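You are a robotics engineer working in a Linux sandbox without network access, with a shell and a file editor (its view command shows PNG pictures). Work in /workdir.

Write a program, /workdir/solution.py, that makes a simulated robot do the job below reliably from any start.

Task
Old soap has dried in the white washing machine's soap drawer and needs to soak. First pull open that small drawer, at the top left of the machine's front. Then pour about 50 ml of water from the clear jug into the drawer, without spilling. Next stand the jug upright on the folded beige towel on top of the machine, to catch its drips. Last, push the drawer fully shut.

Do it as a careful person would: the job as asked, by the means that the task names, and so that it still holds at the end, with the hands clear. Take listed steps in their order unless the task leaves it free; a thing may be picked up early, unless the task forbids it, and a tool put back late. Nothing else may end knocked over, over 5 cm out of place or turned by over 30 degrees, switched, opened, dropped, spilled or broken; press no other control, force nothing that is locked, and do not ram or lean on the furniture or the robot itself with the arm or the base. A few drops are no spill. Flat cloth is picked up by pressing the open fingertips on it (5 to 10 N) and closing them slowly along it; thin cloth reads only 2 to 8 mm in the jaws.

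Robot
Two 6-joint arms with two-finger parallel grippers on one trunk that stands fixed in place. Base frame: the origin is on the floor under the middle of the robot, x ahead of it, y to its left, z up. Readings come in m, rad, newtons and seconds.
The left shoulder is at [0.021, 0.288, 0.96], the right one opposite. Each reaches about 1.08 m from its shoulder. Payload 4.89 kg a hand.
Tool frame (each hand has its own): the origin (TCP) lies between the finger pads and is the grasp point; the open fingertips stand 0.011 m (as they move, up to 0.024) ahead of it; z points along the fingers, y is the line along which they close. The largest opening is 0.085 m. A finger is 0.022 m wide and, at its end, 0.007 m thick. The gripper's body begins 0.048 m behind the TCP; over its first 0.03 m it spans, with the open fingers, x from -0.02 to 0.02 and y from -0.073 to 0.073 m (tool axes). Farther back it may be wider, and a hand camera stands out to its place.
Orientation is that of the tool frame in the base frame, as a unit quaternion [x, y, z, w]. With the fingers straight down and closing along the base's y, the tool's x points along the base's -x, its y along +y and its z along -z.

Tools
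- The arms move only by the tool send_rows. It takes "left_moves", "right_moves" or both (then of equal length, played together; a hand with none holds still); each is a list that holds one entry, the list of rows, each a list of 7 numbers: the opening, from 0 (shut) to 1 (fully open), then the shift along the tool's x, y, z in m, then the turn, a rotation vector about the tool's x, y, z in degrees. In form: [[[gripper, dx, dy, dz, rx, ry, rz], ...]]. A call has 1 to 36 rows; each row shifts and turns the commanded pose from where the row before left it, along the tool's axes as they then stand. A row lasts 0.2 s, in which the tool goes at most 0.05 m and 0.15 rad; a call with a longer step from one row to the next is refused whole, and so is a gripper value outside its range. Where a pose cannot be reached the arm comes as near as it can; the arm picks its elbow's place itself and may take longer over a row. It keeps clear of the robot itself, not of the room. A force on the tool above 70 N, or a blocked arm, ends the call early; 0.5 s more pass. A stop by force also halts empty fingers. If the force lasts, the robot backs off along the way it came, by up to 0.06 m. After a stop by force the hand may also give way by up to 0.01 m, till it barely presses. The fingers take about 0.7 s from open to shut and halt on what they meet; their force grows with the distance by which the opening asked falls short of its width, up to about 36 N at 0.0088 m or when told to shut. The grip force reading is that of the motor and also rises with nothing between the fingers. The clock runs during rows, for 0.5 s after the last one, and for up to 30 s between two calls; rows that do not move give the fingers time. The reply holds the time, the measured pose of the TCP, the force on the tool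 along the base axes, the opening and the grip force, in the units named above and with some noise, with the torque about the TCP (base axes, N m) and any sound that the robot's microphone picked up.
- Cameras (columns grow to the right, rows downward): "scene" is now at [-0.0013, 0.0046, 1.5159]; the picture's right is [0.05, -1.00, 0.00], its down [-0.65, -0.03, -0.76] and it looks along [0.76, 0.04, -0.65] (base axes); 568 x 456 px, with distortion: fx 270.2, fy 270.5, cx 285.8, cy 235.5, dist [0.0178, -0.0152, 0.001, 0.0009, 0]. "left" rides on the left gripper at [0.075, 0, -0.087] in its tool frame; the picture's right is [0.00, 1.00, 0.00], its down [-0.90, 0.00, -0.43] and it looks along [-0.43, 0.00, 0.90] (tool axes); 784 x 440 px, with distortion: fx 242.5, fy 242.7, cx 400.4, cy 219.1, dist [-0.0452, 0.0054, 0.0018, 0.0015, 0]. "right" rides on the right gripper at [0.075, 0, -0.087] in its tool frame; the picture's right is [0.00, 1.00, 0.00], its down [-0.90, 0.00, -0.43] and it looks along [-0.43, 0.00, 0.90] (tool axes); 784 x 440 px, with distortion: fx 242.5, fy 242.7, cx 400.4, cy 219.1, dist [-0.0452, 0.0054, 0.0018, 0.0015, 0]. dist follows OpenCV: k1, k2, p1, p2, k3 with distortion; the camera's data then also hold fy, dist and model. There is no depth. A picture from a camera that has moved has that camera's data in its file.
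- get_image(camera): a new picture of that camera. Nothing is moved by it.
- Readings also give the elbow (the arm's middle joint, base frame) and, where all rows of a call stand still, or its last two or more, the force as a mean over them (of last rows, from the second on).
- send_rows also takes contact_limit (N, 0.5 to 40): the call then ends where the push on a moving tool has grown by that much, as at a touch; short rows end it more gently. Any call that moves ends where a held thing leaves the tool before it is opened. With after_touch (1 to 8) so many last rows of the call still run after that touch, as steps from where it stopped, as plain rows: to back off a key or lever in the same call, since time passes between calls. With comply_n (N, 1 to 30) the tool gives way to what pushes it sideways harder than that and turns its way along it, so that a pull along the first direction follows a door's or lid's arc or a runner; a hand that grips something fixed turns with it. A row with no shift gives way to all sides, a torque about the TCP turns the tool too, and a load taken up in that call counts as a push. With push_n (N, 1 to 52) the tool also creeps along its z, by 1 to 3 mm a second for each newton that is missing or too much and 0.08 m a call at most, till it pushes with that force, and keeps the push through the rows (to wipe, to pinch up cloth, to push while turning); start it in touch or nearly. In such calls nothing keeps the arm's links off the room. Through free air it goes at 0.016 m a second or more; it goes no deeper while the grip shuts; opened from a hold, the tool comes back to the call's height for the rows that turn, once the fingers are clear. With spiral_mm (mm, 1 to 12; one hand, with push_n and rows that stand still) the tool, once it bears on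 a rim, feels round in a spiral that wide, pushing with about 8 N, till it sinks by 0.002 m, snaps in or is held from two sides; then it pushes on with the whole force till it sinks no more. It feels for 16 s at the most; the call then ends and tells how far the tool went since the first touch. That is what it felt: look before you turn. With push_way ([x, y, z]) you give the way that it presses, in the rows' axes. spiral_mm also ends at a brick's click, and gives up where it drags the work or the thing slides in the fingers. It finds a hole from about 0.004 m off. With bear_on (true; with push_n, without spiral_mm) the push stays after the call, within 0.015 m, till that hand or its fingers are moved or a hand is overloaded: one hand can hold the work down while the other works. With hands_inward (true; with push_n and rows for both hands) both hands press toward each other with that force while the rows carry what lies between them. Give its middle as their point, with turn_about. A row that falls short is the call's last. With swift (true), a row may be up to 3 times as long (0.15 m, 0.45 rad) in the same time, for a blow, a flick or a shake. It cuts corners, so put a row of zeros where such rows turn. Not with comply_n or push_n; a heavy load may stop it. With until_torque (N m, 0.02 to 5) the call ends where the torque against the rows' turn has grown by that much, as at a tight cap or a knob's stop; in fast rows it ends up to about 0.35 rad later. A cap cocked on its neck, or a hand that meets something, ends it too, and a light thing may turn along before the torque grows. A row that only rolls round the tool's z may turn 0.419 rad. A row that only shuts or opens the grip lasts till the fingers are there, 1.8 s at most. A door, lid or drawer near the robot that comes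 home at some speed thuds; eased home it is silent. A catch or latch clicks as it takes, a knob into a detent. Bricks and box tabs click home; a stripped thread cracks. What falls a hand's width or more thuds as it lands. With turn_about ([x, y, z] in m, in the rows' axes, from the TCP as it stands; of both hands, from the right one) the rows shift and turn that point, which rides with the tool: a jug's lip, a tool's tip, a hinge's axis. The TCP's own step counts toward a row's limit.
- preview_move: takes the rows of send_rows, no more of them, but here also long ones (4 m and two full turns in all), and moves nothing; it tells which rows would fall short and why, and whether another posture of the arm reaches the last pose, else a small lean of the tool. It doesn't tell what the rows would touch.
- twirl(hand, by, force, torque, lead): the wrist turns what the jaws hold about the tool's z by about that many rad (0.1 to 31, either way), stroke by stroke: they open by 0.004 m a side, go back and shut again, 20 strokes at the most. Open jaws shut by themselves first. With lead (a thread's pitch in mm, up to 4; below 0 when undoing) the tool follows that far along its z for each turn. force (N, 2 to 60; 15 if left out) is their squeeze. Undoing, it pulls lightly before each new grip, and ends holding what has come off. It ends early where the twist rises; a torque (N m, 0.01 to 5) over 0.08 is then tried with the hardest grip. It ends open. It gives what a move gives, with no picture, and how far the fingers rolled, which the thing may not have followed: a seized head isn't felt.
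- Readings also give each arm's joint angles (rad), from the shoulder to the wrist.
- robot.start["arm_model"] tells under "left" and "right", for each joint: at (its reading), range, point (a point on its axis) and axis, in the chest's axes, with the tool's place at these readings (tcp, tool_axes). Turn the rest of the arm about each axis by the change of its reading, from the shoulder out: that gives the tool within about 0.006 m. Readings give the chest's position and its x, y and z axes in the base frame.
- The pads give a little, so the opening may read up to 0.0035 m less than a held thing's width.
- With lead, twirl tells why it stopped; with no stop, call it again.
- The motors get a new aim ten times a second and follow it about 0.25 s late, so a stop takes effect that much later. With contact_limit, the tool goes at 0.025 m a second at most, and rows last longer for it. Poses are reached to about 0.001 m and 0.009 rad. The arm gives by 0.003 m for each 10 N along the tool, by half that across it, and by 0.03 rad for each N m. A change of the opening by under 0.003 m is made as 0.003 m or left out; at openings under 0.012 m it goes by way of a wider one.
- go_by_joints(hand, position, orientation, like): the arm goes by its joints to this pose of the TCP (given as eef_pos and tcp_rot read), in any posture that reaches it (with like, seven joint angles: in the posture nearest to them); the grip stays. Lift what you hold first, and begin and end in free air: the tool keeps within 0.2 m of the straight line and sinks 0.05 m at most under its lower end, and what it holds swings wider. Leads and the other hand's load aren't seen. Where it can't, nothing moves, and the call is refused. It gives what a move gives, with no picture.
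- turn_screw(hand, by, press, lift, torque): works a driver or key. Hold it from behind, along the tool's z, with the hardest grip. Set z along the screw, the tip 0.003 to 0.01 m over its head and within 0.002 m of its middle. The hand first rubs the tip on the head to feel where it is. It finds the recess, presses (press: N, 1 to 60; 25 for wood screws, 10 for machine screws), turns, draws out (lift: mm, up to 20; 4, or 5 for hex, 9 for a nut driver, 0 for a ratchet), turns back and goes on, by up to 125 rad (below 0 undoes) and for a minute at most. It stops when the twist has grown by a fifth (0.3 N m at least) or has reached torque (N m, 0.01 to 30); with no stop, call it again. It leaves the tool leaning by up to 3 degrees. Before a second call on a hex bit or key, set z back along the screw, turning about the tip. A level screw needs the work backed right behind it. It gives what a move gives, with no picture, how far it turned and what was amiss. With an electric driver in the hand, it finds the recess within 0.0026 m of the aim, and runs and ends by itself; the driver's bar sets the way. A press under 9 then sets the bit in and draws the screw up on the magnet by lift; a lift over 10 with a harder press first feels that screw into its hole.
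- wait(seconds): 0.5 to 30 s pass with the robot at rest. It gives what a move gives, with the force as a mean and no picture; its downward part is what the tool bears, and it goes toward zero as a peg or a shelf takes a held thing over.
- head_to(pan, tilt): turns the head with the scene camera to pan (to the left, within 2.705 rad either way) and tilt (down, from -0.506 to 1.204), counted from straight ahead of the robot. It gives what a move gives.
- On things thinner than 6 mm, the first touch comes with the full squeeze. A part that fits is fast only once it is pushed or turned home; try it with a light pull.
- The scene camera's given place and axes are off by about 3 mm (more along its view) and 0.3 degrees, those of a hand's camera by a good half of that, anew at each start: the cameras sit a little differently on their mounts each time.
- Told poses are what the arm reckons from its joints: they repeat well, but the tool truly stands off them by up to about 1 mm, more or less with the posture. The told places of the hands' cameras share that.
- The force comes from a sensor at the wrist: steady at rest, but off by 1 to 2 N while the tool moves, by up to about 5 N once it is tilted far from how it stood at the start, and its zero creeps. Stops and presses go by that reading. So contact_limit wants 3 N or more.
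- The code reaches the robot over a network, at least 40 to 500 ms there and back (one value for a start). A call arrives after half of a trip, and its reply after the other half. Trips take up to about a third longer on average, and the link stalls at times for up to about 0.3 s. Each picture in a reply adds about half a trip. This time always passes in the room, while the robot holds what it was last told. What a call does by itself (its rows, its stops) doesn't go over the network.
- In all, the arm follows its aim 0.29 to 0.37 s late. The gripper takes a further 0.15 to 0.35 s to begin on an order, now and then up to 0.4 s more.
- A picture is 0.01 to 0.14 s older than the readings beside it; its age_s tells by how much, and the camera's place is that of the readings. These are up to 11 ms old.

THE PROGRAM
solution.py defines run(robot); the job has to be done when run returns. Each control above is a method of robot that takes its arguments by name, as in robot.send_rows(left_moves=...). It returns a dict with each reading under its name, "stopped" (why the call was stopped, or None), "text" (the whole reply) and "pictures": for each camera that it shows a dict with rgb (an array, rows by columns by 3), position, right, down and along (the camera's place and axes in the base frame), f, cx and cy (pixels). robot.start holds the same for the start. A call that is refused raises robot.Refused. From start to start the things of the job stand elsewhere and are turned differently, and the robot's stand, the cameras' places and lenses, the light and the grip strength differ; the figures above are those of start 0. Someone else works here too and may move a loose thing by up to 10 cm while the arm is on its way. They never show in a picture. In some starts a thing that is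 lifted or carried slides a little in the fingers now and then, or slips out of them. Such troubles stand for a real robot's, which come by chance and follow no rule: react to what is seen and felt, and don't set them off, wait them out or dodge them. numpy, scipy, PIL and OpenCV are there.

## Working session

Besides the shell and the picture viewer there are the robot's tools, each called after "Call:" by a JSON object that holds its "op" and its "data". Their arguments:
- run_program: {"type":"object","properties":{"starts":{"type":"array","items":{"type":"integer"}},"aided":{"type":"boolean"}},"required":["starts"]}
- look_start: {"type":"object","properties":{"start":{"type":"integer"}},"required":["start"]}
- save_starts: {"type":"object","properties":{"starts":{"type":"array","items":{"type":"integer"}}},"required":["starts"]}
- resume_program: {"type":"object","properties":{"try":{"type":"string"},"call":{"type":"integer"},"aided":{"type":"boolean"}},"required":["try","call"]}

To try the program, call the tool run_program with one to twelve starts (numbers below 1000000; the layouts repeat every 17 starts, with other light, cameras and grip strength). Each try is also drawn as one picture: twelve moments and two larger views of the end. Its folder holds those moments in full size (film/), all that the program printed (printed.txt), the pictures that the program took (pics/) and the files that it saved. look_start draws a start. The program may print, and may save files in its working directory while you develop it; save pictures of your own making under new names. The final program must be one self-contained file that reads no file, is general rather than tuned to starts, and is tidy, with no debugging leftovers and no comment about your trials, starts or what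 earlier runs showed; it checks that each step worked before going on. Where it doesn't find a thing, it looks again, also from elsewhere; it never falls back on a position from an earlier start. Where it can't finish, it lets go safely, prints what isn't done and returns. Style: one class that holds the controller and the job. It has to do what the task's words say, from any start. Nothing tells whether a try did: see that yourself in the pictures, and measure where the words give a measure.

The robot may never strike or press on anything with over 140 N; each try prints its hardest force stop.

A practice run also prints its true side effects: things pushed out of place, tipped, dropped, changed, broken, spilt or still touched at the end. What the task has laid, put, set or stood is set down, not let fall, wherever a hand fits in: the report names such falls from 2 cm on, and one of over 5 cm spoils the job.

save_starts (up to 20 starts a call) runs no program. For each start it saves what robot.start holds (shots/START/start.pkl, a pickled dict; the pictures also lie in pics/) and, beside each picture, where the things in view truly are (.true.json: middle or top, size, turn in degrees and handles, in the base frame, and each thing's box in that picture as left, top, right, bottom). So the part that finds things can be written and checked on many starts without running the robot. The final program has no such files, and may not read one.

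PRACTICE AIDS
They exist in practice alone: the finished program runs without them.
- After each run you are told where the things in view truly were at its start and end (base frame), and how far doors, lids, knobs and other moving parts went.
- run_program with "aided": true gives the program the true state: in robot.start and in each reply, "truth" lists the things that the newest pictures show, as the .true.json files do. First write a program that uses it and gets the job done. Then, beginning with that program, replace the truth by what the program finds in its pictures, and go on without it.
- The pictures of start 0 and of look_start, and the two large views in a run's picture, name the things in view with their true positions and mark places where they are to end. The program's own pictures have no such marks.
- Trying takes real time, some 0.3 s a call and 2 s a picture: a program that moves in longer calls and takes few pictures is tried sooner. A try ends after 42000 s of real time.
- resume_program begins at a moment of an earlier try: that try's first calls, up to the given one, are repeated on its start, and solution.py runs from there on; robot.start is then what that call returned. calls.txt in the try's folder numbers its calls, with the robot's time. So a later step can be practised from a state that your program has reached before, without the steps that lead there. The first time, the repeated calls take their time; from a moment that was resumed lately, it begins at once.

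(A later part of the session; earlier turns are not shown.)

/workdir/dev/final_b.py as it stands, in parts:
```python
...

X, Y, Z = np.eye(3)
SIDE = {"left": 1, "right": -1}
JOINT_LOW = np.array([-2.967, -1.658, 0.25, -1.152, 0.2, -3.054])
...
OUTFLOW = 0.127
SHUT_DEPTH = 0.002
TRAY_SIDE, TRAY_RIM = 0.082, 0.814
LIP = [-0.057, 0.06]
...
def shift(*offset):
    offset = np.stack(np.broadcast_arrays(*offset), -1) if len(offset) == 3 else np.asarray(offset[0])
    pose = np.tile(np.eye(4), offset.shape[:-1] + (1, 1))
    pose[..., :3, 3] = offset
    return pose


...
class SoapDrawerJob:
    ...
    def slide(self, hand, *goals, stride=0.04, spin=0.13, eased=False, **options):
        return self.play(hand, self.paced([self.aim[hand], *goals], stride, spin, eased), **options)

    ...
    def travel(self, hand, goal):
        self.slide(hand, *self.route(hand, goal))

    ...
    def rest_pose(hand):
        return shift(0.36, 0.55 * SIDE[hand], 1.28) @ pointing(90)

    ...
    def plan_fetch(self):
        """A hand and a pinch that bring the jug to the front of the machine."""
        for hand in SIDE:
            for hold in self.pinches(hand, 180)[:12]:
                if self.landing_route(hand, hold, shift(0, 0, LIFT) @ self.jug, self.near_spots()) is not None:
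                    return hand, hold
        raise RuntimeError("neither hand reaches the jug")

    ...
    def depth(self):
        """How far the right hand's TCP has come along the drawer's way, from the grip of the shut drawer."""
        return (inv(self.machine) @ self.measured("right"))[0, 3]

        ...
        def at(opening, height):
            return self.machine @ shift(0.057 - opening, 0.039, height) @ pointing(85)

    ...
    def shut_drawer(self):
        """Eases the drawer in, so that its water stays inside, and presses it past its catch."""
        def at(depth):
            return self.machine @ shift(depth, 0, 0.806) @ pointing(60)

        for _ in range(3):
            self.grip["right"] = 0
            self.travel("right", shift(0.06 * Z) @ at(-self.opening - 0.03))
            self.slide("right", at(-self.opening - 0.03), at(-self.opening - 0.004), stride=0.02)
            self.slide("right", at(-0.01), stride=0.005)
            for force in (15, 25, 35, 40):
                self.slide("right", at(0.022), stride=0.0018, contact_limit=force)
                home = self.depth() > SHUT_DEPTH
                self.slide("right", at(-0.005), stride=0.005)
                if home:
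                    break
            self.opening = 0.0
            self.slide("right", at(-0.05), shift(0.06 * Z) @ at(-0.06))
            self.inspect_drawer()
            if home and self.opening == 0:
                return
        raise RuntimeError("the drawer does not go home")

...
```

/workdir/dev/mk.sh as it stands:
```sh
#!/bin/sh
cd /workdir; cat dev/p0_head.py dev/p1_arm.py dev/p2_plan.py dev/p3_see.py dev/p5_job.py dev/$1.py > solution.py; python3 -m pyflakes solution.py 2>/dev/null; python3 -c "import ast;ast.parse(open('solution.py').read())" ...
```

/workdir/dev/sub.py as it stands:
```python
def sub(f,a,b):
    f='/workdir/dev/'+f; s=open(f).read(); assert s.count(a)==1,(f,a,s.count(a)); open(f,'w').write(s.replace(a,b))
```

```bash
cd /workdir && sed -n 330,440p dev/p5_job.py; cat dev/tail.py; cat dev/p1_arm.py
```

```text
        Just short of brimming it looks how the jug sags in the fingers, then lowers the lip so that nothing splashes.
        """
        def eased(start, end, count):
            return start + (end - start) * (1 - np.cos(np.linspace(0, np.pi, count + 1)[1:])) / 2

        def path(tilts, gaps=WIDE_GAP):
            first, *poses = self.pouring(self.hold, swing, np.array(tilts), gaps) @ self.hold
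            return np.array([*self.paced([self.aim["right"], first], 0.01, 0.05), *poses])

        pause = brimming - 8
        stopped = self.play("right", path(eased(0, pause, 22)), contact_limit=10)
        if not stopped:
            self.check_hold(upright=False)
            self.peak_sag = max(self.peak_sag, self.sag())
            peak += self.peak_sag - self.sag()
            stopped = self.slide("right", self.pouring(self.hold, swing, pause, NARROW_GAP) @ self.hold,
                                 stride=0.008, spin=0.03, eased=True, contact_limit=6)
        if not stopped:
            tilts = [*eased(pause, peak, 7), *[peak] * 5, *eased(peak + 20, peak - 20, 14)[7:]]
            stopped = self.send("right", path(tilts, np.interp(range(len(tilts)), [12, 16], [NARROW_GAP, WIDE_GAP])))
        self.play("right", path(eased(np.degrees(np.arccos(min(self.held_jug()[2, 2], 1))), 0, 17)))
        if not self.hangs():
            self.release()
            raise RuntimeError("the jug slipped out of the fingers while it was tipped")
        return not stopped

    def pour(self):
        """Tips till the level has sunk by the dose. Too much cannot be undone, so a shortfall is believed in part."""
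        self.bring_over_drawer()
        left, tips = self.gauge(), 0
        self.full = self.full or left
        while self.full - left < DOSE - DOSE_SLACK:
            if tips == 6:
                raise RuntimeError(f"only about {self.full - left:.0f} ml came out")
            before, peak = left, self.tilt_for(left, self.full - DOSE)
            tipped = self.tip(self.bring_over_drawer(), self.brimming_tilt(before), peak)
            left, tips = self.gauge(), tips + 1
            if tipped:
                self.peak_sag += 0.55 * (peak - self.tilt_for(before, left))
        print(f"Poured about {self.full - left:.0f} ml.")

    # ---- The towel ----

    def hover_over_towel(self):
        """Carries the jug over the middle of the towel, following it if it was moved. Tells whether it got there."""
        for _ in range(4):
            picture = self.carry_to(self.towel_spots)
            if picture is None:
                return False
            aimed = self.towel
            if not self.see_towel([picture, self.look("scene")]):
                return False
            if norm((self.towel - aimed)[:2, 3]) < 0.012:
                return True
        return False

    def stands_on_towel(self):
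        self.find_jug()
        self.rest()
        seen = self.see_towel([self.look("scene")])
        return seen and np.all(np.abs((inv(self.towel) @ self.jug)[:2, 3]) < [0.05, 0.038])

    def stand_on_towel(self):
        for _ in range(4):
            if not self.holder:
                self.pick_up(False)
            if self.hover_over_towel():
                self.set_down()
            else:
                self.put_aside()
            if self.stands_on_towel():
                return
        raise RuntimeError("the jug does not come to stand on the towel")

    # ---- The job ----

    def let_go(self):
        try:
            self.put_aside()
            if self.machine is not None:
                self.rest()
        except (RuntimeError, self.robot.Refused) as trouble:
            print(f"The hands could not be brought clear: {trouble}.")

    def attempt(self, name, step):
        """Tells whether the step worked; if not, lets go so that it can be begun anew."""
        try:
            step()
        except (RuntimeError, self.robot.Refused) as trouble:
            print(f"Trouble in {name}: {trouble}.")
            self.let_go()
            return False
        return True

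    def run(self):
        steps = [("finding the things", self.get_ready), ("opening the drawer", self.open_drawer),
                 ("pouring the water", self.pour), ("standing the jug on the towel", self.stand_on_towel),
                 ("shutting the drawer", self.shut_drawer)]
        for index, (name, step) in enumerate(steps):
            if not any(self.attempt(name, step) for _ in range(2)):
                print(f"Not done: {', '.join(name for name, _ in steps[index:])}.")
                return
        self.let_go()


def run(robot):
    SoapDrawerJob(robot).run()
    # ---- Arm model and clearances ----

    @staticmethod
    def links(hand, joints):
        """Poses along the arm, from the shoulder to the tool."""
        side, q = SIDE[hand], np.moveaxis(joints, -1, 0)
        mount = np.array([[-1, 0, 0, 0], [0, 0, -side, 0], [0, -side, 0, 0], [0, 0, 0, 1]])
        chain = [shift(0.06, 0.42 * side, 0.96) @ turn(2, -side * q[0]) @ shift(0, -0.138 * side, 0)]
        for link in (turn(1, q[1]) @ shift(0, 0, 0.425), shift(0, 0.131 * side, 0),
                     turn(1, q[2]) @ shift(0, 0, 0.392), shift(0, -0.127 * side, 0),
                     turn(1, -q[3]) @ shift(0.1, 0, 0),
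                     turn(0, side * q[4]) @ turn(1, q[5]) @ mount @ shift(0, 0, 0.242)):
            chain.append(chain[-1] @ link)
        return chain

    @staticmethod
    def joints(hand, pose):
        """Joint angles in the arm's working posture; out of reach the elbow comes out straight."""
        side = SIDE[hand]
        wrist = pose[..., :3, 3] - 0.242 * pose[..., :3, 2] - [0.06, 0.42 * side, 0.96]
        reach = np.sqrt(np.maximum(wrist[..., 0] ** 2 + wrist[..., 1] ** 2 - 0.134 ** 2, 0))
        swing = np.arctan2(wrist[..., 1], wrist[..., 0]) + np.arctan2(0.134 * side, reach)
        mount = np.array([[-1, 0, 0], [0, 0, -side], [0, -side, 0]])
        rest = side * (turn(2, -swing) @ pose)[..., :3, :3] @ mount
        pitch = np.arctan2(rest[..., 0, 1], rest[..., 2, 1])
        out, up = reach - 0.1 * np.cos(pitch), wrist[..., 2] + 0.1 * np.sin(pitch)
        elbow = np.arccos(np.clip((out ** 2 + up ** 2 - 0.425 ** 2 - 0.392 ** 2) / (2 * 0.425 * 0.392), -1, 1))
        shoulder = np.arctan2(out, up) - np.arctan2(0.392 * np.sin(elbow), 0.425 + 0.392 * np.cos(elbow))
        return np.stack([-side * swing, shoulder, elbow, wrapped(shoulder + elbow - pitch - 1.8) + 1.8,
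                         np.arccos(np.clip(side * rest[..., 1, 1], -1, 1)),
                         np.arctan2(rest[..., 1, 0], -rest[..., 1, 2])], -1)

    def balls(self, hand, pose, grip):
        """Centres and radii of balls that cover the hand and the arm."""
        finger = 0.043 * grip + 0.004
        parts = np.array([[0, way * y, z, radius] for way in (1, -1) for y, z, radius in
                          ((finger, 0.008, 0.012), (finger + 0.004, -0.015, 0.015),
                           (finger + 0.012, -0.04, 0.018), (finger / 2 + 0.028, -0.07, 0.022))]
                         + [[0.075, 0, -0.097, 0.03], [0.04, 0, -0.11, 0.03]]
                         + [[0, 0, -back, 0.045] for back in (0.1, 0.14, 0.18)])
        chain = [link[..., :3, 3] for link in self.links(hand, self.joints(hand, pose))]
        arm = [chain[i] + (chain[i + 1] - chain[i]) * part for i in (0, 2) for part in np.linspace(0, 1, 7)]
        arm = np.stack(arm + chain[4:6], -2)
        return (np.concatenate([apply(pose, parts[:, :3]), arm], -2),
                np.concatenate([parts[:, 3], np.full(arm.shape[-2], 0.065)]))

    @staticmethod
    def jug_points():
        wall = [ring(np.interp(z, [0, JUG_HEIGHT], [FOOT_RADIUS, RIM_RADIUS]), z, 12)[1:]
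                for z in np.linspace(0, JUG_HEIGHT, 9)]
        return np.vstack(wall + [grid([0.098], [-0.015, 0.015], np.linspace(0.035, 0.147, 6))])

    def obstacles(self, skip):
        """Boxes (pose, low corner, high corner, rounding) of what the arms must keep clear of."""
        drawer = self.machine @ shift(-self.opening, 0, 0)
        boxes = [("machine", self.machine, (0.02, -0.49, 0), (0.6, 0.11, TOP), 0),
                 ("door", self.machine, (-0.06, -0.45, 0), (0.1, 0.06, 0.68), 0),
                 ("dial", self.machine, (-0.008, -0.21, 0.75), (0.1, -0.16, 0.8), 0),
                 ("dryer", self.machine, (-0.02, -1.2, 0), (0.6, -0.5, 0.86), 0),
                 ("basket", self.machine, (0.12, -1.2, 0), (0.6, -0.59, 1.13), 0.06),
                 ("wall", self.machine, (0.6, -2, 0), (1, 2, 2), 0),
                 ("rack", self.machine, (0, 0.42, 0), (0.6, 1.2, 1.2), 0),
                 ("fridge", self.machine, (-0.7, 0.53, 0), (0, 1.2, 1.17), 0),
                 ("drawer", drawer, (0.03, -0.09, 0.73), (0.22, TRAY_SIDE, TRAY_RIM), 0),
                 ("drawer", drawer, (0.021, -0.105, 0.73), (0.041, 0.105, 0.823), 0),
                 ("drawer", drawer, (0, -0.06, 0.741), (0.03, 0.06, 0.765), 0),
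                 ("bottle", self.bottle, (-0.016, -0.053, -1), (0.016, 0.053, 0.23), 0.03),
                 ("bottle", self.bottle, (0, 0, -1), (0, 0, 0.285), 0.035),
                 ("towel", self.towel, (-0.1, -0.07, -1), (0.1, 0.07, TOWEL_TOP - TOP), 0.02),
                 ("jug", self.jug, (0, 0, -1), (0, 0, JUG_HEIGHT), RIM_RADIUS),
                 ("jug", self.jug, (0, 0, -1), (0.085, 0, 0.147), 0.013)]
        return [box[1:] for box in boxes if box[0] not in skip and box[1] is not None]

    def distance(self, points, skip=()):
        """Distance of each point from the nearest obstacle, below zero inside one."""
        nearest = np.inf
        for pose, low, high, rounding in self.obstacles(skip):
            local = apply(inv(pose), points)
            over = np.maximum(low - local, local - high)
            aside = np.hypot(*np.moveaxis(np.maximum(over[..., :2], 0), -1, 0))
            aside += np.minimum(np.maximum(over[..., 0], over[..., 1]), 0) - rounding
            above = over[..., 2]
            nearest = np.minimum(nearest, np.hypot(np.maximum(aside, 0), np.maximum(above, 0))
                                 + np.minimum(np.maximum(aside, above), 0))
        return nearest

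    def leeway(self, hand, pose, hold=None, skip=(), grip=None):
        """Room to spare at each tool pose, in m; a tenth of a joint's spare angle counts as well."""
        grip = (self.grip[hand] if hold is None else 0.45) if grip is None else grip
        skip = skip if hold is None else (*skip, "jug")
        other = "left" if hand == "right" else "right"
        joints = self.joints(hand, pose)
        centres, radii = self.balls(hand, pose, grip)
        others = self.balls(other, self.aim[other], self.grip[other])[0]
        spare = [0.1 * np.minimum(joints - JOINT_LOW, JOINT_HIGH - joints).min(-1),
                 centres[..., -1, 0] - 0.22,
                 norm(centres[..., None, :] - others[8:], axis=-1).min((-1, -2)) - 0.16,
                 (self.distance(centres, skip) - radii).min(-1)]
        if hold is not None:
            spare.append(self.distance(apply(pose @ inv(hold), self.jug_points()), skip).min(-1))
        return np.min(spare, 0)

    # ---- Moving ----

    def measured(self, hand):
        pose = shift(self.state[hand + "_eef_pos"])
        pose[:3, :3] = Rotation.from_quat(self.state[hand + "_tcp_rot"]).as_matrix()
        return pose

    @staticmethod
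    def paced(poses, stride=0.04, spin=0.13, eased=False):
        """Poses, one for each row, along the straight legs between the given ones."""
        poses = np.array(poses)
        turns = Rotation.from_matrix(poses[:, :3, :3])
        effort = np.maximum(norm(np.diff(poses[:, :3, 3], axis=0), axis=1) / stride,
                            (turns[:-1].inv() * turns[1:]).magnitude() / spin)
        marks = np.concatenate([[0], np.cumsum(effort + 1e-6)])
        part = np.linspace(0, 1, int(np.ceil(marks[-1] * (1.5 if eased else 1))) + 1)[1:]
        at = np.minimum(smooth(part) if eased else part, 1) * marks[-1]
        rows = shift(*[np.interp(at, marks, poses[:, axis, 3]) for axis in range(3)])
        rows[:, :3, :3] = Slerp(marks, turns)(at).as_matrix()
        return rows

    def send(self, hand, poses, **options):
        """Sends one row for each pose in a single call. Gives why it ended short of the last, or None."""
        steps = inv([self.aim[hand], *poses[:-1]]) @ poses
        rows = np.column_stack([np.full(len(steps), self.grip[hand]), steps[:, :3, 3],
                                Rotation.from_matrix(steps[:, :3, :3]).as_rotvec(degrees=True)])
        excuse = "out of reach"
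        try:
            self.state = self.robot.send_rows(**{hand + "_moves": [rows.tolist()]}, **options)
        except self.robot.Refused as refusal:
            self.state, excuse = self.robot.wait(seconds=0.5), str(refusal)
        miss = inv(poses[-1]) @ self.measured(hand)
        twist = Rotation.from_matrix(miss[:3, :3]).as_rotvec()
        short = self.state["stopped"] or (excuse if norm(miss[:3, 3]) > 0.015 or norm(twist) > 0.08 else None)
        trust = 1.0 if short else 0.4
        self.aim[hand] = poses[-1] @ shift(trust * miss[:3, 3])
        self.aim[hand][:3, :3] = poses[-1, :3, :3] @ Rotation.from_rotvec(trust * twist).as_matrix()
        return short

    def play(self, hand, poses, **options):
        """Goes through the poses in calls of a few seconds. Tells whether a touch or a slip ended the move."""
        guarded = "contact_limit" in options
        strides = norm(np.diff(np.array([self.aim[hand], *poses])[:, :3, 3], axis=0), axis=1)
        times = np.cumsum(np.maximum(ROW_SECONDS, guarded * strides / GUARDED_SPEED))
        breaks = np.linspace(0, times[-1], int(times[-1] / CALL_SECONDS) + 2)[1:-1]
        for part in np.split(np.array(poses), np.searchsorted(times, breaks)):
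            short = self.send(hand, part, **options)
            if short and (self.holder or guarded and self.state["stopped"]):
                return True
            if short:
                raise RuntimeError(f"the {hand} arm stopped short ({short})")
        return False

    def slide(self, hand, *goals, stride=0.04, spin=0.13, eased=False, **options):
        return self.play(hand, self.paced([self.aim[hand], *goals], stride, spin, eased), **options)

    def set_grip(self, hand, opening):
        self.grip[hand] = opening
        self.play(hand, [self.aim[hand]] * 5)

    def route(self, hand, goal):
        """A clear way for the empty hand, straight in the joints or by up to two places between."""
        ends = np.array([self.aim[hand], goal])
        wanted = np.minimum(self.leeway(hand, ends) - 0.004, 0.025)
        start, end = self.joints(hand, ends)
        for attempt in range(600):
            spread, margin = 0.03 + 0.004 * (attempt % 50), np.interp(attempt, [100, 500], [0.025, 0.01])
            stops = [start, end]
            if attempt:
                stops[1:1] = [self.joints(hand, shift(self.random.normal([-spread / 4, 0, spread], spread / 2))
                                          @ self.links(hand, start + (end - start) * part)[-1])
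                              for part in np.sort(self.random.random(1 + attempt % 2))]
            legs = [np.linspace(a, b, 2 + int(np.abs(b - a).max() / 0.04)) for a, b in zip(stops, stops[1:])]
            poses = self.links(hand, np.vstack(legs))[-1]
            from_ends = norm(poses[:, None, :3, 3] - ends[:, :3, 3], axis=-1)
            if np.all(self.leeway(hand, poses) >= np.minimum(margin, (wanted + 0.1 * from_ends).min(1))):
                return [*poses[1:-1], goal]
        raise RuntimeError(f"the {hand} arm has no clear way")

    def travel(self, hand, goal):
        self.slide(hand, *self.route(hand, goal))

    @staticmethod
    def rest_pose(hand):
        return shift(0.36, 0.55 * SIDE[hand], 1.28) @ pointing(90)

    def carry_route(self, hand, hold, start, goal):
        """Tool poses that take the upright jug from start to goal clear of everything, or None."""
        wanted = min(0.013, self.leeway(hand, np.array([start, goal]) @ hold, hold).min() - 0.003)
        short_turn = wrapped(heading(goal) - heading(start))
        front = apply(self.machine, [[0.06, -0.08, 0]])[0]
        for spin, height, detour, span in product((short_turn, short_turn - np.copysign(2 * np.pi, short_turn)),
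                                                  (0, TOWEL_TOP + LIFT, TOWEL_TOP + 0.07), (0, 1),
                                                  ((0, 1), (0.5, 1), (0, 0.5))):
            part = np.linspace(0, 1, 41)
            ends = np.array([start[:3, 3], goal[:3, 3]])
            middle = front if detour else ends.mean(0)
            across = shift(*[np.interp(part, [0, 0.5, 1], [ends[0, i], middle[i], ends[1, i]]) for i in (0, 1)],
                           max(height, *ends[:, 2]))
            across = across @ turn(2, heading(start) + spin * np.interp(part, span, [0, 1]))
            poses = np.array([start, *across, goal]) @ hold
            if self.leeway(hand, self.paced(poses, 0.015, 0.07), hold).min() >= wanted:
                return poses
        return None
```

```bash
cd /workdir && ls; ls -d */027* 2>/dev/null; ls tries 2>/dev/null | tail -20
```

```text
dev
pics
runs
shots
solution.py
start0
runs/027_start58
runs/027_start59
runs/027_start60
runs/027_start61
runs/027_start62
runs/027_start63
```

```bash
cd /workdir && ls runs/027_start61; cat runs/027_start61/printed.txt; cut -c1-230 runs/027_start61/calls.txt | tail -90
```

```text
calls.txt
film
film.png
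pics
printed.txt
solution.py
Poured about 45 ml.
15 28.8 s send_rows
16 31.4 s send_rows
17 34.1 s send_rows
18 36.1 s send_rows
19 40.3 s send_rows
20 40.5 s get_image
21 42.4 s send_rows
22 43.9 s send_rows
23 46.7 s send_rows
24 49.8 s send_rows
25 50.8 s send_rows
26 52.2 s send_rows
27 53.8 s send_rows
28 54.0 s get_image
29 56.7 s send_rows
30 56.9 s get_image
31 59.2 s send_rows
32 59.4 s get_image
33 61.9 s send_rows
34 62.0 s get_image
35 63.2 s send_rows
36 66.5 s send_rows
37 66.7 s get_image
38 68.0 s send_rows
39 69.2 s wait
40 71.6 s send_rows
41 73.3 s send_rows
42 74.4 s wait
43 74.6 s get_image
44 79.5 s send_rows
45 83.9 s send_rows
46 88.3 s send_rows
47 92.8 s send_rows
48 93.9 s wait
49 94.0 s get_image
50 96.1 s wait
51 96.2 s get_image
52 98.3 s wait
53 98.4 s get_image
54 100.4 s wait
55 100.6 s get_image
56 104.7 s send_rows
57 108.2 s send_rows
58 112.1 s send_rows
59 112.2 s get_image
60 114.8 s send_rows
61 119.4 s send_rows
62 123.8 s send_rows
63 125.0 s wait
64 126.1 s wait
65 126.3 s get_image
66 128.3 s wait
67 128.5 s get_image
68 130.5 s wait
69 130.6 s get_image
70 135.6 s send_rows
71 140.1 s send_rows
72 145.0 s send_rows
73 149.4 s send_rows
74 154.3 s send_rows
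75 155.5 s wait
76 155.7 s get_image
77 156.5 s get_image
78 158.1 s wait
79 160.5 s send_rows
80 161.6 s wait
81 162.6 s send_rows
82 163.8 s wait
83 166.8 s send_rows
84 168.5 s send_rows
85 170.8 s send_rows
86 171.0 s get_image
87 173.7 s send_rows
88 173.8 s get_image
89 175.6 s send_rows
90 179.2 s send_rows
91 179.3 s get_image
92 182.8 s send_rows
93 186.3 s send_rows
94 188.1 s send_rows
95 192.4 s send_rows
96 196.8 s send_rows
97 199.8 s send_rows
98 201.0 s send_rows
99 202.4 s send_rows
100 204.3 s send_rows
101 204.4 s get_image
102 205.6 s send_rows
103 208.4 s send_rows
104 211.4 s send_rows
```

```bash
cd /workdir && cut -c1-260 runs/027_start62/calls.txt | sed -n '110,175p'
```

```text
110 233.8 s send_rows
111 235.2 s send_rows
112 238.3 s send_rows
113 239.7 s send_rows
114 242.7 s send_rows
115 244.0 s send_rows
116 247.3 s send_rows
117 248.7 s send_rows
118 252.2 s send_rows
119 253.6 s send_rows
120 255.1 s send_rows
121 257.1 s send_rows
122 257.4 s get_image
123 259.5 s send_rows
124 261.6 s send_rows
125 262.9 s send_rows
126 266.1 s send_rows
127 267.4 s send_rows
128 270.3 s send_rows
129 271.7 s send_rows
130 275.0 s send_rows
131 276.3 s send_rows
132 279.8 s send_rows
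133 281.1 s send_rows
134 282.7 s send_rows
135 284.7 s send_rows
136 284.9 s get_image
137 286.3 s send_rows
138 291.1 s send_rows
139 294.2 s send_rows
140 297.6 s send_rows
141 299.6 s send_rows
142 301.0 s send_rows
143 304.0 s send_rows
144 305.4 s send_rows
145 308.3 s send_rows
146 309.6 s send_rows
147 312.8 s send_rows
148 314.2 s send_rows
149 317.7 s send_rows
150 319.1 s send_rows
151 320.7 s send_rows
152 322.7 s send_rows
153 322.9 s get_image
154 325.1 s send_rows
155 327.1 s send_rows
156 328.4 s send_rows
157 331.5 s send_rows
158 332.8 s send_rows
159 335.7 s send_rows
160 337.1 s send_rows
161 340.4 s send_rows
162 341.7 s send_rows
163 345.2 s send_rows
164 346.6 s send_rows
165 348.1 s send_rows
166 350.1 s send_rows
167 350.4 s get_image
168 352.5 s send_rows
169 354.5 s send_rows
170 355.8 s send_rows
171 358.9 s send_rows
172 360.2 s send_rows
173 363.2 s send_rows
174 364.5 s send_rows
175 367.8 s send_rows
```

```bash
cd /workdir && cat dev/w_log.py; grep -il "click" runs/*/printed.txt | head -30; ls runs | tr '\n' ' '
```

```text
import pickle, time, sys
np.set_printoptions(precision=4, suppress=True, linewidth=200)
class Dev(SoapDrawerJob):
    def __init__(s, robot):
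        super().__init__(robot); s.T={}; s.n=0; s.t0=time.time(); s.note(robot.start)
    def note(s, rep):
        for t in rep.get('truth') or []: s.T[t['name']]=t
    def loc(s,P): return (P if s.machine is None else inv(s.machine)@P)[:3,3]
    def play(s, hand, poses, **kw):
        try: r=super().play(hand, poses, **kw)
        finally:
            st=s.state; print('  %s t%.1f w%.0f n%d'%(hand[0],st['time'],time.time()-s.t0,len(poses)), s.loc(s.measured(hand)), 'F',st[hand+'_contact_force'],'w',st[hand+'_width'],kw or '',(st['stopped'] or '')[:70],[l for l in st['text'].split('\n') if 'ound' in l] or '')
        return r
    def look(s, camera):
        rep=s.robot.get_image(camera=camera); s.note(rep); s.n+=1; p=dict(rep['pictures'][camera],camera=camera); tag=sys._getframe(1).f_code.co_name.replace('_','')
        pickle.dump(dict(pic=p,truth=dict(s.T),state={k:v for k,v in s.state.items() if k!='pictures'},aim=dict(s.aim),grip=dict(s.grip),hold=s.hold,holder=s.holder,machine=s.machine,opening=s.opening,jug=s.jug,towel=s.towel,bottle=s.bottle,empty_weight=s.empty_weight),open('shot_%02d_%s_%s.pkl'%(s.n,tag,camera),'wb'))
        print(' shot',s.n,tag,camera)
        return p
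    def weight(s,hand):
        w=super().weight(hand); print('  weight %.2f (%.2f)'%(w,w-s.empty_weight),'grip',s.state[hand+'_grasp_force']); return w
    def fit_hold(s,p,upright=True):
        pose,score,level=super().fit_hold(p,upright); h=inv(pose)@s.aim[s.holder]
        print(' HOLD score %.2f level %.4f (%.0f ml) z %.4f tilt %.1f'%(score,level,s.volume(level),h[2,3],np.degrees(np.arccos(pose[2,2]))),'change',np.round(Rotation.from_matrix((inv(s.held_jug())@pose)[:3,:3]).as_rotvec(degrees=True),1),'foot',s.loc(pose),'true tilt',s.T.get('water jug',{}).get('tilt'))
        return pose,score,level
    def fit_jug(s,p,g,r):
        pose,score=super().fit_jug(p,g,r); j=s.T.get('water jug'); e=''
        if j: e=(pose-shift(*j['centre'][:2],j['foot_top_z'][0])@turn(2,np.radians(j['yaw']))@shift(0.024,0,0))[:3,3]
        print(' JUG %.2f'%score,s.loc(pose),'err',e); return pose,score
    def seen_opening(s,p):
        o=super().seen_opening(p); print(' OPENING %.3f'%o,s.T.get('washing machine soap drawer',{}).get('now')); return o
    def see_towel(s,ps):
        r=super().see_towel(ps); t=s.T.get('folded hand towel')
        print(' TOWEL',r,s.towel is not None and (s.loc(s.towel),t and s.towel[:2,3]-t['centre'][:2])); return r
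def wrap(name):
    def f(s,*a):
        print('>',name,*[np.round(x,1) for x in a if np.isscalar(x) and not isinstance(x,str)]); r=getattr(SoapDrawerJob,name)(s,*a)
        if np.isscalar(r): print('<',name,r)
        return r
    setattr(Dev,name,f)
for n in 'survey find_jug open_drawer pull_by_grip pull_by_wall shut_drawer take set_down after_slip put_aside fetch bring_over_drawer gauge tip hover_over_towel stands_on_towel let_go'.split(): wrap(n)
def run(robot):
    d=Dev(robot); d.run(); d.look('scene'); print(' '*1500+'.')
002_start0 003_start0 004_start0 005_start0 006_start0 007_start0 008_start0 009_start19 009_start24 009_start29 010_start18 010_start20 010_start21 010_start22 010_start23 010_start25 010_start26 010_start27 010_start28 010_start30 010_start31 010_start32 011_start27 012_start27 013_start19 013_start20 013_start21 013_start22 013_start23 013_start24 013_start25 013_start26 013_start27 013_start28 013_start29 013_start31 014_start1 014_start10 014_start11 014_start13 014_start14 014_start15 014_start16 014_start3 014_start5 014_start6 014_start8 014_start9 015_start19 016_start19 017_start19 018_start19 019_start34 019_start35 019_start36 019_start37 019_start38 019_start39 019_start40 019_start41 019_start42 019_start43 019_start44 019_start45 020_start46 020_start47 020_start48 020_start49 020_start50 020_start51 021_start49 022_start10 022_start2 022_start23 022_start3 022_start4 022_start5 022_start7 022_start9 023_start0 023_start12 023_start6 024_start52 024_start53 024_start54 024_start55 024_start56 024_start57 025_start53 026_start53 027_start58 027_start59 027_start60 027_start61 027_start62 027_start63 
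```

```bash
cd /workdir && for d in runs/013_* runs/014_* runs/019_* runs/020_* runs/022_* runs/023_*; do echo "== $d"; awk '/> shut_drawer/{f=1} f' $d/printed.txt | grep "contact_limit" | cut -c1-190; done 2>/dev/null | head -150
```

```text
== runs/013_start19
  r t171.6 w5941 n24 [-0.0004 -0.      0.806 ] F [-3.9, 0.2, -0.5] w 0.0 {'contact_limit': 10} stopped in row 12 (right hand): the force on the tool changed by as mu 
  r t175.5 w6218 n21 [ 0.0029 -0.0002  0.8068] F [-1.8, 0.0, -0.5] w 0.0 {'contact_limit': 20} stopped in row 12 (right hand): the force on the tool changed by as mu 
  r t180.3 w6564 n21 [0.003  0.0006 0.8057] F [-5.3, -0.1, 0.7] w 0.0 {'contact_limit': 30} stopped in row 15 (right hand): the force on the tool changed by as mu 
== runs/013_start20
  r t224.5 w7083 n24 [0.0016 0.0002 0.8052] F [-0.4, 0.5, -0.1] w 0.0 {'contact_limit': 10} stopped in row 12 (right hand): the force on the tool changed by as mu 
  r t229.7 w7360 n21 [ 0.0027 -0.0001  0.8065] F [-1.1, 0.9, -0.3] w 0.0 {'contact_limit': 20} stopped in row 13 (right hand): the force on the tool changed by as mu 
  r t235.1 w7684 n21 [0.0028 0.0007 0.8061] F [-4.1, -1.0, 0.1] w 0.0 {'contact_limit': 30} stopped in row 15 (right hand): the force on the tool changed by as mu 
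  r t241.1 w7971 n21 [ 0.0027 -0.0008  0.8059] F [-3.3, 0.2, 0.5] w 0.0 {'contact_limit': 40} stopped in row 17 (right hand): the force on the tool changed by as mu 
  r t256.8 w8606 n24 [0.0025 0.0007 0.8064] F [-0.4, 0.2, -0.5] w 0.0 {'contact_limit': 10} stopped in row 12 (right hand): the force on the tool changed by as mu 
  r t261.8 w8773 n21 [ 0.0028 -0.      0.8058] F [-1.0, 0.3, 0.5] w 0.0 {'contact_limit': 20} stopped in row 12 (right hand): the force on the tool changed by as mu 
  r t267.3 w8940 n21 [ 0.0029 -0.0001  0.8057] F [-5.1, -0.4, 0.4] w 0.0 {'contact_limit': 30} stopped in row 14 (right hand): the force on the tool changed by as mu 
  r t273.3 w9090 n21 [0.0029 0.0005 0.8055] F [-3.3, 0.3, -0.4] w 0.0 {'contact_limit': 40} stopped in row 17 (right hand): the force on the tool changed by as mu 
  r t289.0 w9426 n24 [ 0.0027 -0.0006  0.8062] F [-0.1, 0.9, 0.5] w 0.0 {'contact_limit': 10} stopped in row 12 (right hand): the force on the tool changed by as mu 
  r t294.0 w9523 n21 [0.0027 0.0003 0.8067] F [-0.8, 0.8, -0.1] w 0.0 {'contact_limit': 20} stopped in row 12 (right hand): the force on the tool changed by as mu 
  r t299.6 w9628 n21 [0.003  0.0004 0.8053] F [-3.8, -0.9, 0.0] w 0.0 {'contact_limit': 30} stopped in row 15 (right hand): the force on the tool changed by as mu 
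  r t305.6 w9750 n21 [ 0.0027 -0.0007  0.8063] F [-4.4, -0.1, 0.7] w 0.0 {'contact_limit': 40} stopped in row 17 (right hand): the force on the tool changed by as mu 
== runs/013_start21
  r t172.4 w6337 n24 [ 0.0012 -0.0008  0.8079] F [-0.4, -0.4, 0.8] w 0.0 {'contact_limit': 10} stopped in row 13 (right hand): the force on the tool changed by as mu 
  r t176.8 w6645 n21 [0.0025 0.0008 0.8058] F [-1.5, -0.5, 0.4] w 0.0 {'contact_limit': 20} stopped in row 12 (right hand): the force on the tool changed by as mu 
  r t181.6 w6940 n21 [ 0.003  -0.0002  0.806 ] F [-3.0, 0.4, 0.8] w 0.0 {'contact_limit': 30} stopped in row 14 (right hand): the force on the tool changed by as mu 
== runs/013_start22
  r t219.2 w7635 n24 [0.     0.0004 0.8067] F [-2.3, 1.3, -0.6] w 0.0 {'contact_limit': 10} stopped in row 11 (right hand): the force on the tool changed by as mu 
  r t224.2 w7898 n21 [0.0029 0.0002 0.806 ] F [0.3, 1.9, -0.9] w 0.0 {'contact_limit': 20} stopped in row 13 (right hand): the force on the tool changed by as mu 
  r t229.7 w8125 n21 [ 0.0033 -0.0005  0.8063] F [-3.1, 1.2, -0.3] w 0.0 {'contact_limit': 30} stopped in row 15 (right hand): the force on the tool changed by as mu 
== runs/013_start23
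  r t184.7 w6016 n24 [ 0.0032 -0.0006  0.8051] F [-2.1, 0.5, -1.1] w 0.0 {'contact_limit': 10} stopped in row 14 (right hand): the force on the tool changed by as mu 
== runs/013_start24
== runs/013_start25
  r t186.6 w7753 n24 [0.0029 0.0001 0.8079] F [-1.9, -0.5, 0.9] w 0.0 {'contact_limit': 10} stopped in row 14 (right hand): the force on the tool changed by as mu 
  r t190.8 w7967 n21 [0.003  0.0003 0.8056] F [-3.3, -0.4, 1.1] w 0.0 {'contact_limit': 20} stopped in row 13 (right hand): the force on the tool changed by as mu 
== runs/013_start26
== runs/013_start27
  r t219.4 w8278 n24 [ 0.0011 -0.0003  0.8066] F [-1.8, -1.6, -0.4] w 0.0 {'contact_limit': 10} stopped in row 13 (right hand): the force on the tool changed by as mu 
  r t224.2 w8492 n21 [0.0031 0.0006 0.8063] F [-2.9, -2.1, 0.0] w 0.0 {'contact_limit': 20} stopped in row 13 (right hand): the force on the tool changed by as mu 
== runs/013_start28
  r t165.9 w5719 n24 [0.0027 0.0005 0.8068] F [-0.1, -0.7, -0.7] w 0.0 {'contact_limit': 10} stopped in row 12 (right hand): the force on the tool changed by as mu 
  r t170.0 w5996 n21 [0.0025 0.0003 0.8058] F [0.1, -0.3, -0.2] w 0.0 {'contact_limit': 20} stopped in row 12 (right hand): the force on the tool changed by as mu 
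  r t174.6 w6299 n21 [ 0.0026 -0.0001  0.8062] F [-3.8, -1.2, 0.1] w 0.0 {'contact_limit': 30} stopped in row 14 (right hand): the force on the tool changed by as mu 
  r t179.6 w6653 n21 [0.0025 0.0001 0.8059] F [-2.6, -0.7, 0.1] w 0.0 {'contact_limit': 40} stopped in row 17 (right hand): the force on the tool changed by as mu 
  r t191.3 w7319 n24 [0.0024 0.0001 0.8066] F [-0.4, -0.9, -0.1] w 0.0 {'contact_limit': 10} stopped in row 12 (right hand): the force on the tool changed by as mu 
  r t195.3 w7591 n21 [ 0.0025 -0.      0.8061] F [-1.4, -0.3, -0.6] w 0.0 {'contact_limit': 20} stopped in row 12 (right hand): the force on the tool changed by as mu 
  r t199.9 w7851 n21 [ 0.0028 -0.0002  0.8054] F [-3.6, -1.0, -0.7] w 0.0 {'contact_limit': 30} stopped in row 14 (right hand): the force on the tool changed by as mu 
  r t204.9 w8082 n21 [ 0.0027 -0.0001  0.8063] F [-4.4, -1.4, 1.8] w 0.0 {'contact_limit': 40} stopped in row 17 (right hand): the force on the tool changed by as mu 
  r t216.5 w8582 n24 [ 0.0025 -0.0001  0.8061] F [-1.3, -0.2, 0.2] w 0.0 {'contact_limit': 10} stopped in row 11 (right hand): the force on the tool changed by as mu 
  r t220.7 w8736 n21 [0.0026 0.0008 0.8056] F [-0.8, -0.4, 0.7] w 0.0 {'contact_limit': 20} stopped in row 12 (right hand): the force on the tool changed by as mu 
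  r t225.3 w8895 n21 [ 0.0026 -0.0002  0.8065] F [-3.1, -0.4, -0.1] w 0.0 {'contact_limit': 30} stopped in row 15 (right hand): the force on the tool changed by as mu 
  r t230.3 w9039 n21 [ 0.0028 -0.0003  0.8057] F [-4.9, -1.3, 2.1] w 0.0 {'contact_limit': 40} stopped in row 17 (right hand): the force on the tool changed by as mu 
== runs/013_start29
  r t231.7 w7576 n24 [0.0027 0.0006 0.8083] F [-1.9, -0.5, 0.9] w 0.0 {'contact_limit': 10} stopped in row 13 (right hand): the force on the tool changed by as mu 
  r t235.5 w7802 n21 [ 0.0026 -0.0001  0.806 ] F [-2.0, -0.5, 1.0] w 0.0 {'contact_limit': 20} stopped in row 11 (right hand): the force on the tool changed by as mu 
  r t240.0 w8009 n21 [0.0027 0.0001 0.8059] F [-4.2, -0.4, 0.9] w 0.0 {'contact_limit': 30} stopped in row 14 (right hand): the force on the tool changed by as mu 
  r t245.2 w8237 n21 [ 0.0026 -0.0004  0.8057] F [-5.6, -2.1, 1.1] w 0.0 {'contact_limit': 40} stopped in row 16 (right hand): the force on the tool changed by as mu 
  r t256.6 w8694 n24 [0.0024 0.0004 0.8061] F [-0.9, -0.7, 0.9] w 0.0 {'contact_limit': 10} stopped in row 12 (right hand): the force on the tool changed by as mu 
  r t260.6 w8836 n21 [ 0.0027 -0.0002  0.8065] F [-1.2, -0.8, 0.8] w 0.0 {'contact_limit': 20} stopped in row 12 (right hand): the force on the tool changed by as mu 
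  r t265.0 w8963 n21 [ 0.0027 -0.0003  0.8055] F [-3.4, -0.6, 1.2] w 0.0 {'contact_limit': 30} stopped in row 14 (right hand): the force on the tool changed by as mu 
  r t269.8 w9087 n21 [0.0028 0.0009 0.8067] F [-4.4, -1.6, 2.6] w 0.0 {'contact_limit': 40} stopped in row 16 (right hand): the force on the tool changed by as mu 
  r t281.0 w9340 n24 [ 0.0023 -0.0008  0.8054] F [-1.5, -0.3, 0.7] w 0.0 {'contact_limit': 10} stopped in row 11 (right hand): the force on the tool changed by as mu 
  r t285.0 w9427 n21 [ 0.0025 -0.0001  0.8056] F [-2.1, -1.0, 0.8] w 0.0 {'contact_limit': 20} stopped in row 12 (right hand): the force on the tool changed by as mu 
  r t289.2 w9514 n21 [0.0027 0.0003 0.8062] F [-4.0, -1.2, 1.6] w 0.0 {'contact_limit': 30} stopped in row 13 (right hand): the force on the tool changed by as mu 
  r t294.3 w9610 n21 [0.0029 0.0003 0.806 ] F [-5.8, -1.2, 1.7] w 0.0 {'contact_limit': 40} stopped in row 16 (right hand): the force on the tool changed by as mu 
== runs/013_start31
  r t213.9 w6497 n24 [-0.0008  0.001   0.8075] F [-1.9, -1.4, -0.3] w 0.0 {'contact_limit': 10} stopped in row 12 (right hand): the force on the tool changed by as mu 
  r t218.3 w6782 n21 [ 0.0026 -0.0001  0.8061] F [0.6, -0.7, -0.8] w 0.0 {'contact_limit': 20} stopped in row 12 (right hand): the force on the tool changed by as mu 
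  r t223.5 w7088 n21 [ 0.0027 -0.0002  0.8059] F [-2.5, -2.5, -0.2] w 0.0 {'contact_limit': 30} stopped in row 15 (right hand): the force on the tool changed by as mu 
  r t229.1 w7397 n21 [0.0024 0.0002 0.8055] F [-1.9, -2.2, 0.6] w 0.0 {'contact_limit': 40} stopped in row 17 (right hand): the force on the tool changed by as mu 
  r t243.6 w8127 n24 [0.0025 0.0003 0.8061] F [0.9, -0.9, -0.3] w 0.0 {'contact_limit': 10} stopped in row 12 (right hand): the force on the tool changed by as mu 
  r t248.3 w8326 n21 [ 0.0023 -0.0007  0.806 ] F [0.6, -1.7, -0.2] w 0.0 {'contact_limit': 20} stopped in row 12 (right hand): the force on the tool changed by as mu 
  r t253.4 w8537 n21 [0.0024 0.0004 0.8061] F [-1.8, -1.7, -1.1] w 0.0 {'contact_limit': 30} stopped in row 15 (right hand): the force on the tool changed by as mu 
  r t259.1 w8734 n21 [ 0.0026 -0.0005  0.8064] F [-3.1, -2.0, 2.1] w 0.0 {'contact_limit': 40} stopped in row 17 (right hand): the force on the tool changed by as mu 
  r t273.4 w9135 n24 [0.0024 0.0006 0.8057] F [0.6, -0.8, 0.7] w 0.0 {'contact_limit': 10} stopped in row 12 (right hand): the force on the tool changed by as mu 
  r t278.0 w9231 n21 [ 0.0025 -0.      0.8059] F [-0.2, -1.5, -0.8] w 0.0 {'contact_limit': 20} stopped in row 12 (right hand): the force on the tool changed by as mu 
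  r t283.1 w9343 n21 [ 0.0028 -0.0002  0.8061] F [-3.1, -2.0, -0.1] w 0.0 {'contact_limit': 30} stopped in row 15 (right hand): the force on the tool changed by as mu 
  r t288.7 w9462 n21 [ 0.0025 -0.      0.8062] F [-2.2, -1.4, 1.9] w 0.0 {'contact_limit': 40} stopped in row 17 (right hand): the force on the tool changed by as mu 
== runs/014_start1
== runs/014_start10
== runs/014_start11
== runs/014_start13
== runs/014_start14
== runs/014_start15
== runs/014_start16
== runs/014_start3
== runs/014_start5
== runs/014_start6
== runs/014_start8
== runs/014_start9
== runs/019_start34
== runs/019_start35
  r t174.3 w8273 n24 [0.0029 0.     0.8057] F [-2.6, -1.2, 1.0] w 0.0 {'contact_limit': 15} stopped in row 15 (right hand): the force on the tool changed by as mu 
== runs/019_start36
== runs/019_start37
== runs/019_start38
== runs/019_start39
== runs/019_start40
== runs/019_start41
== runs/019_start42
  r t210.7 w9521 n24 [ 0.0031 -0.0004  0.8059] F [-2.0, 0.7, -0.5] w 0.0 {'contact_limit': 15} stopped in row 15 (right hand): the force on the tool changed by as mu 
== runs/019_start43
== runs/019_start44
== runs/019_start45
  r t228.6 w10310 n24 [0.003  0.0006 0.8062] F [-3.6, -0.6, 1.2] w 0.0 {'contact_limit': 15} stopped in row 15 (right hand): the force on the tool changed by as mu 
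== runs/020_start46
  r t284.4 w8111 n18 [ 0.0028 -0.      0.8053] F [-3.0, -0.1, 0.3] w 0.0 {'contact_limit': 15} stopped in row 12 (right hand): the force on the tool changed by as mu 
== runs/020_start47
  r t180.6 w7168 n18 [0.0032 0.0002 0.805 ] F [-1.6, 0.4, -2.2] w 0.0 {'contact_limit': 15} stopped in row 12 (right hand): the force on the tool changed by as mu 
== runs/020_start48
  r t201.7 w7977 n18 [0.003  0.0002 0.8055] F [-1.7, -1.8, -1.4] w 0.0 {'contact_limit': 15} stopped in row 12 (right hand): the force on the tool changed by as mu 
== runs/020_start49
  r t208.1 w7937 n18 [0.003  0.0002 0.8054] F [-3.3, -2.0, 0.6] w 0.0 {'contact_limit': 15} stopped in row 12 (right hand): the force on the tool changed by as mu 
== runs/020_start50
  r t232.1 w8415 n18 [ 0.0013 -0.0001  0.8058] F [-1.2, -0.2, 0.4] w 0.0 {'contact_limit': 15} stopped in row 11 (right hand): the force on the tool changed by as mu 
  r t236.8 w8811 n16 [0.0031 0.0004 0.8058] F [-2.3, 0.0, 1.2] w 0.0 {'contact_limit': 25} stopped in row 11 (right hand): the force on the tool changed by as mu 
== runs/020_start51
  r t199.7 w7712 n19 [0.0032 0.0005 0.8059] F [-0.7, 0.3, -0.6] w 0.0 {'contact_limit': 15} stopped in row 14 (right hand): the force on the tool changed by as mu 
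== runs/022_start10
  r t164.3 w703 n18 [0.0031 0.0005 0.8058] F [-2.1, 0.7, 0.3] w 0.0 {'contact_limit': 15} stopped in row 12 (right hand): the force on the tool changed by as mu 
== runs/022_start2
  r t189.6 w820 n18 [0.0023 0.0005 0.8058] F [-2.8, -1.0, -0.4] w 0.0 {'contact_limit': 15} stopped in row 12 (right hand): the force on the tool changed by as mu 
== runs/022_start23
  r t188.6 w789 n18 [ 0.003  -0.0002  0.8056] F [-2.6, 0.1, -1.3] w 0.0 {'contact_limit': 15} stopped in row 12 (right hand): the force on the tool changed by as mu 
== runs/022_start3
  r t166.2 w730 n18 [0.0027 0.     0.8051] F [-4.1, 0.8, 0.7] w 0.0 {'contact_limit': 15} stopped in row 11 (right hand): the force on the tool changed by as mu 
== runs/022_start4
  r t159.6 w698 n18 [0.0029 0.0008 0.8058] F [-2.7, 1.4, 0.2] w 0.0 {'contact_limit': 15} stopped in row 13 (right hand): the force on the tool changed by as mu 
== runs/022_start5
  r t182.8 w789 n18 [0.0026 0.0001 0.8061] F [-0.6, -0.5, -1.1] w 0.0 {'contact_limit': 15} stopped in row 12 (right hand): the force on the tool changed by as mu 
== runs/022_start7
== runs/022_start9
  r t198.9 w833 n18 [0.0028 0.0001 0.806 ] F [-0.2, -0.6, -1.3] w 0.0 {'contact_limit': 15} stopped in row 13 (right hand): the force on the tool changed by as mu 
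== runs/023_start0
  r t349.9 w1587 n18 [0.0031 0.0008 0.8063] F [-3.1, 1.1, 0.8] w 0.0 {'contact_limit': 15} stopped in row 12 (right hand): the force on the tool changed by as mu 
== runs/023_start12
  r t275.9 w1147 n19 [0.0032 0.0007 0.806 ] F [-1.0, 0.8, 0.7] w 0.0 {'contact_limit': 15} stopped in row 12 (right hand): the force on the tool changed by as mu 
== runs/023_start6
  r t211.6 w902 n18 [0.0028 0.0001 0.8069] F [-3.1, 0.0, -2.1] w 0.0 {'contact_limit': 15} stopped in row 12 (right hand): the force on the tool changed by as mu 
```

```bash
cd /workdir/dev && grep -nE '\b[XY]\b' p0_head.py p1_arm.py p2_plan.py p3_see.py p5_job.py; cat > e30.py <<'EOF'
from sub import sub
sub('p0_head.py', 'X, Y, Z = np.eye(3)\n', 'Z = np.array([0.0, 0.0, 1.0])\n')
sub('p0_head.py', 'SHUT_DEPTH = 0.002\n', 'SHUT_DEPTH, SHUT_SLACK = 0.002, 0.003\n')
sub('p5_job.py', '''        for _ in range(3):
            self.grip["right"] = 0
            self.travel("right", shift(0.06 * Z) @ at(-self.opening - 0.03))
''', '''        def press(force):
            self.slide("right", at(0.022), stride=0.0018, contact_limit=force)
            reached = self.depth()
            self.slide("right", at(min(reached, 0) - 0.005), stride=0.005)
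            return reached

        for _ in range(2):
            self.grip["right"] = 0
            self.travel("right", shift(0.06 * Z) @ at(-self.opening - 0.03))
''')
sub('p5_job.py', '''            for force in (15, 25, 35, 40):
                self.slide("right", at(0.022), stride=0.0018, contact_limit=force)
                home = self.depth() > SHUT_DEPTH
                self.slide("right", at(-0.005), stride=0.005)
                if home:
                    break
''', '''            home = press(25) > SHUT_DEPTH or press(40) > SHUT_DEPTH - SHUT_SLACK
''')
sub('p5_job.py', '''        for hand in SIDE:
            self.travel(hand, self.rest_pose(hand))
''', '''        for hand in SIDE:
            if not np.allclose(self.aim[hand], self.rest_pose(hand), atol=0.02):
                self.travel(hand, self.rest_pose(hand))
''')
EOF
python3 e30.py && cd /workdir && dev/mk.sh tail && diff dev/final_b.py solution.py
```

```text
p0_head.py:12:X, Y, Z = np.eye(3)
 1183  6799 59871 solution.py
12c12
< X, Y, Z = np.eye(3)
---
> Z = np.array([0.0, 0.0, 1.0])
25c25
< SHUT_DEPTH = 0.002
---
> SHUT_DEPTH, SHUT_SLACK = 0.002, 0.003
750c750,751
<             self.travel(hand, self.rest_pose(hand))
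---
>             if not np.allclose(self.aim[hand], self.rest_pose(hand), atol=0.02):
>                 self.travel(hand, self.rest_pose(hand))
875c876,882
<         for _ in range(3):
---
>         def press(force):
>             self.slide("right", at(0.022), stride=0.0018, contact_limit=force)
>             reached = self.depth()
>             self.slide("right", at(min(reached, 0) - 0.005), stride=0.005)
>             return reached
> 
>         for _ in range(2):
880,885c887
<             for force in (15, 25, 35, 40):
<                 self.slide("right", at(0.022), stride=0.0018, contact_limit=force)
<                 home = self.depth() > SHUT_DEPTH
<                 self.slide("right", at(-0.005), stride=0.005)
<                 if home:
<                     break
---
>             home = press(25) > SHUT_DEPTH or press(40) > SHUT_DEPTH - SHUT_SLACK
```

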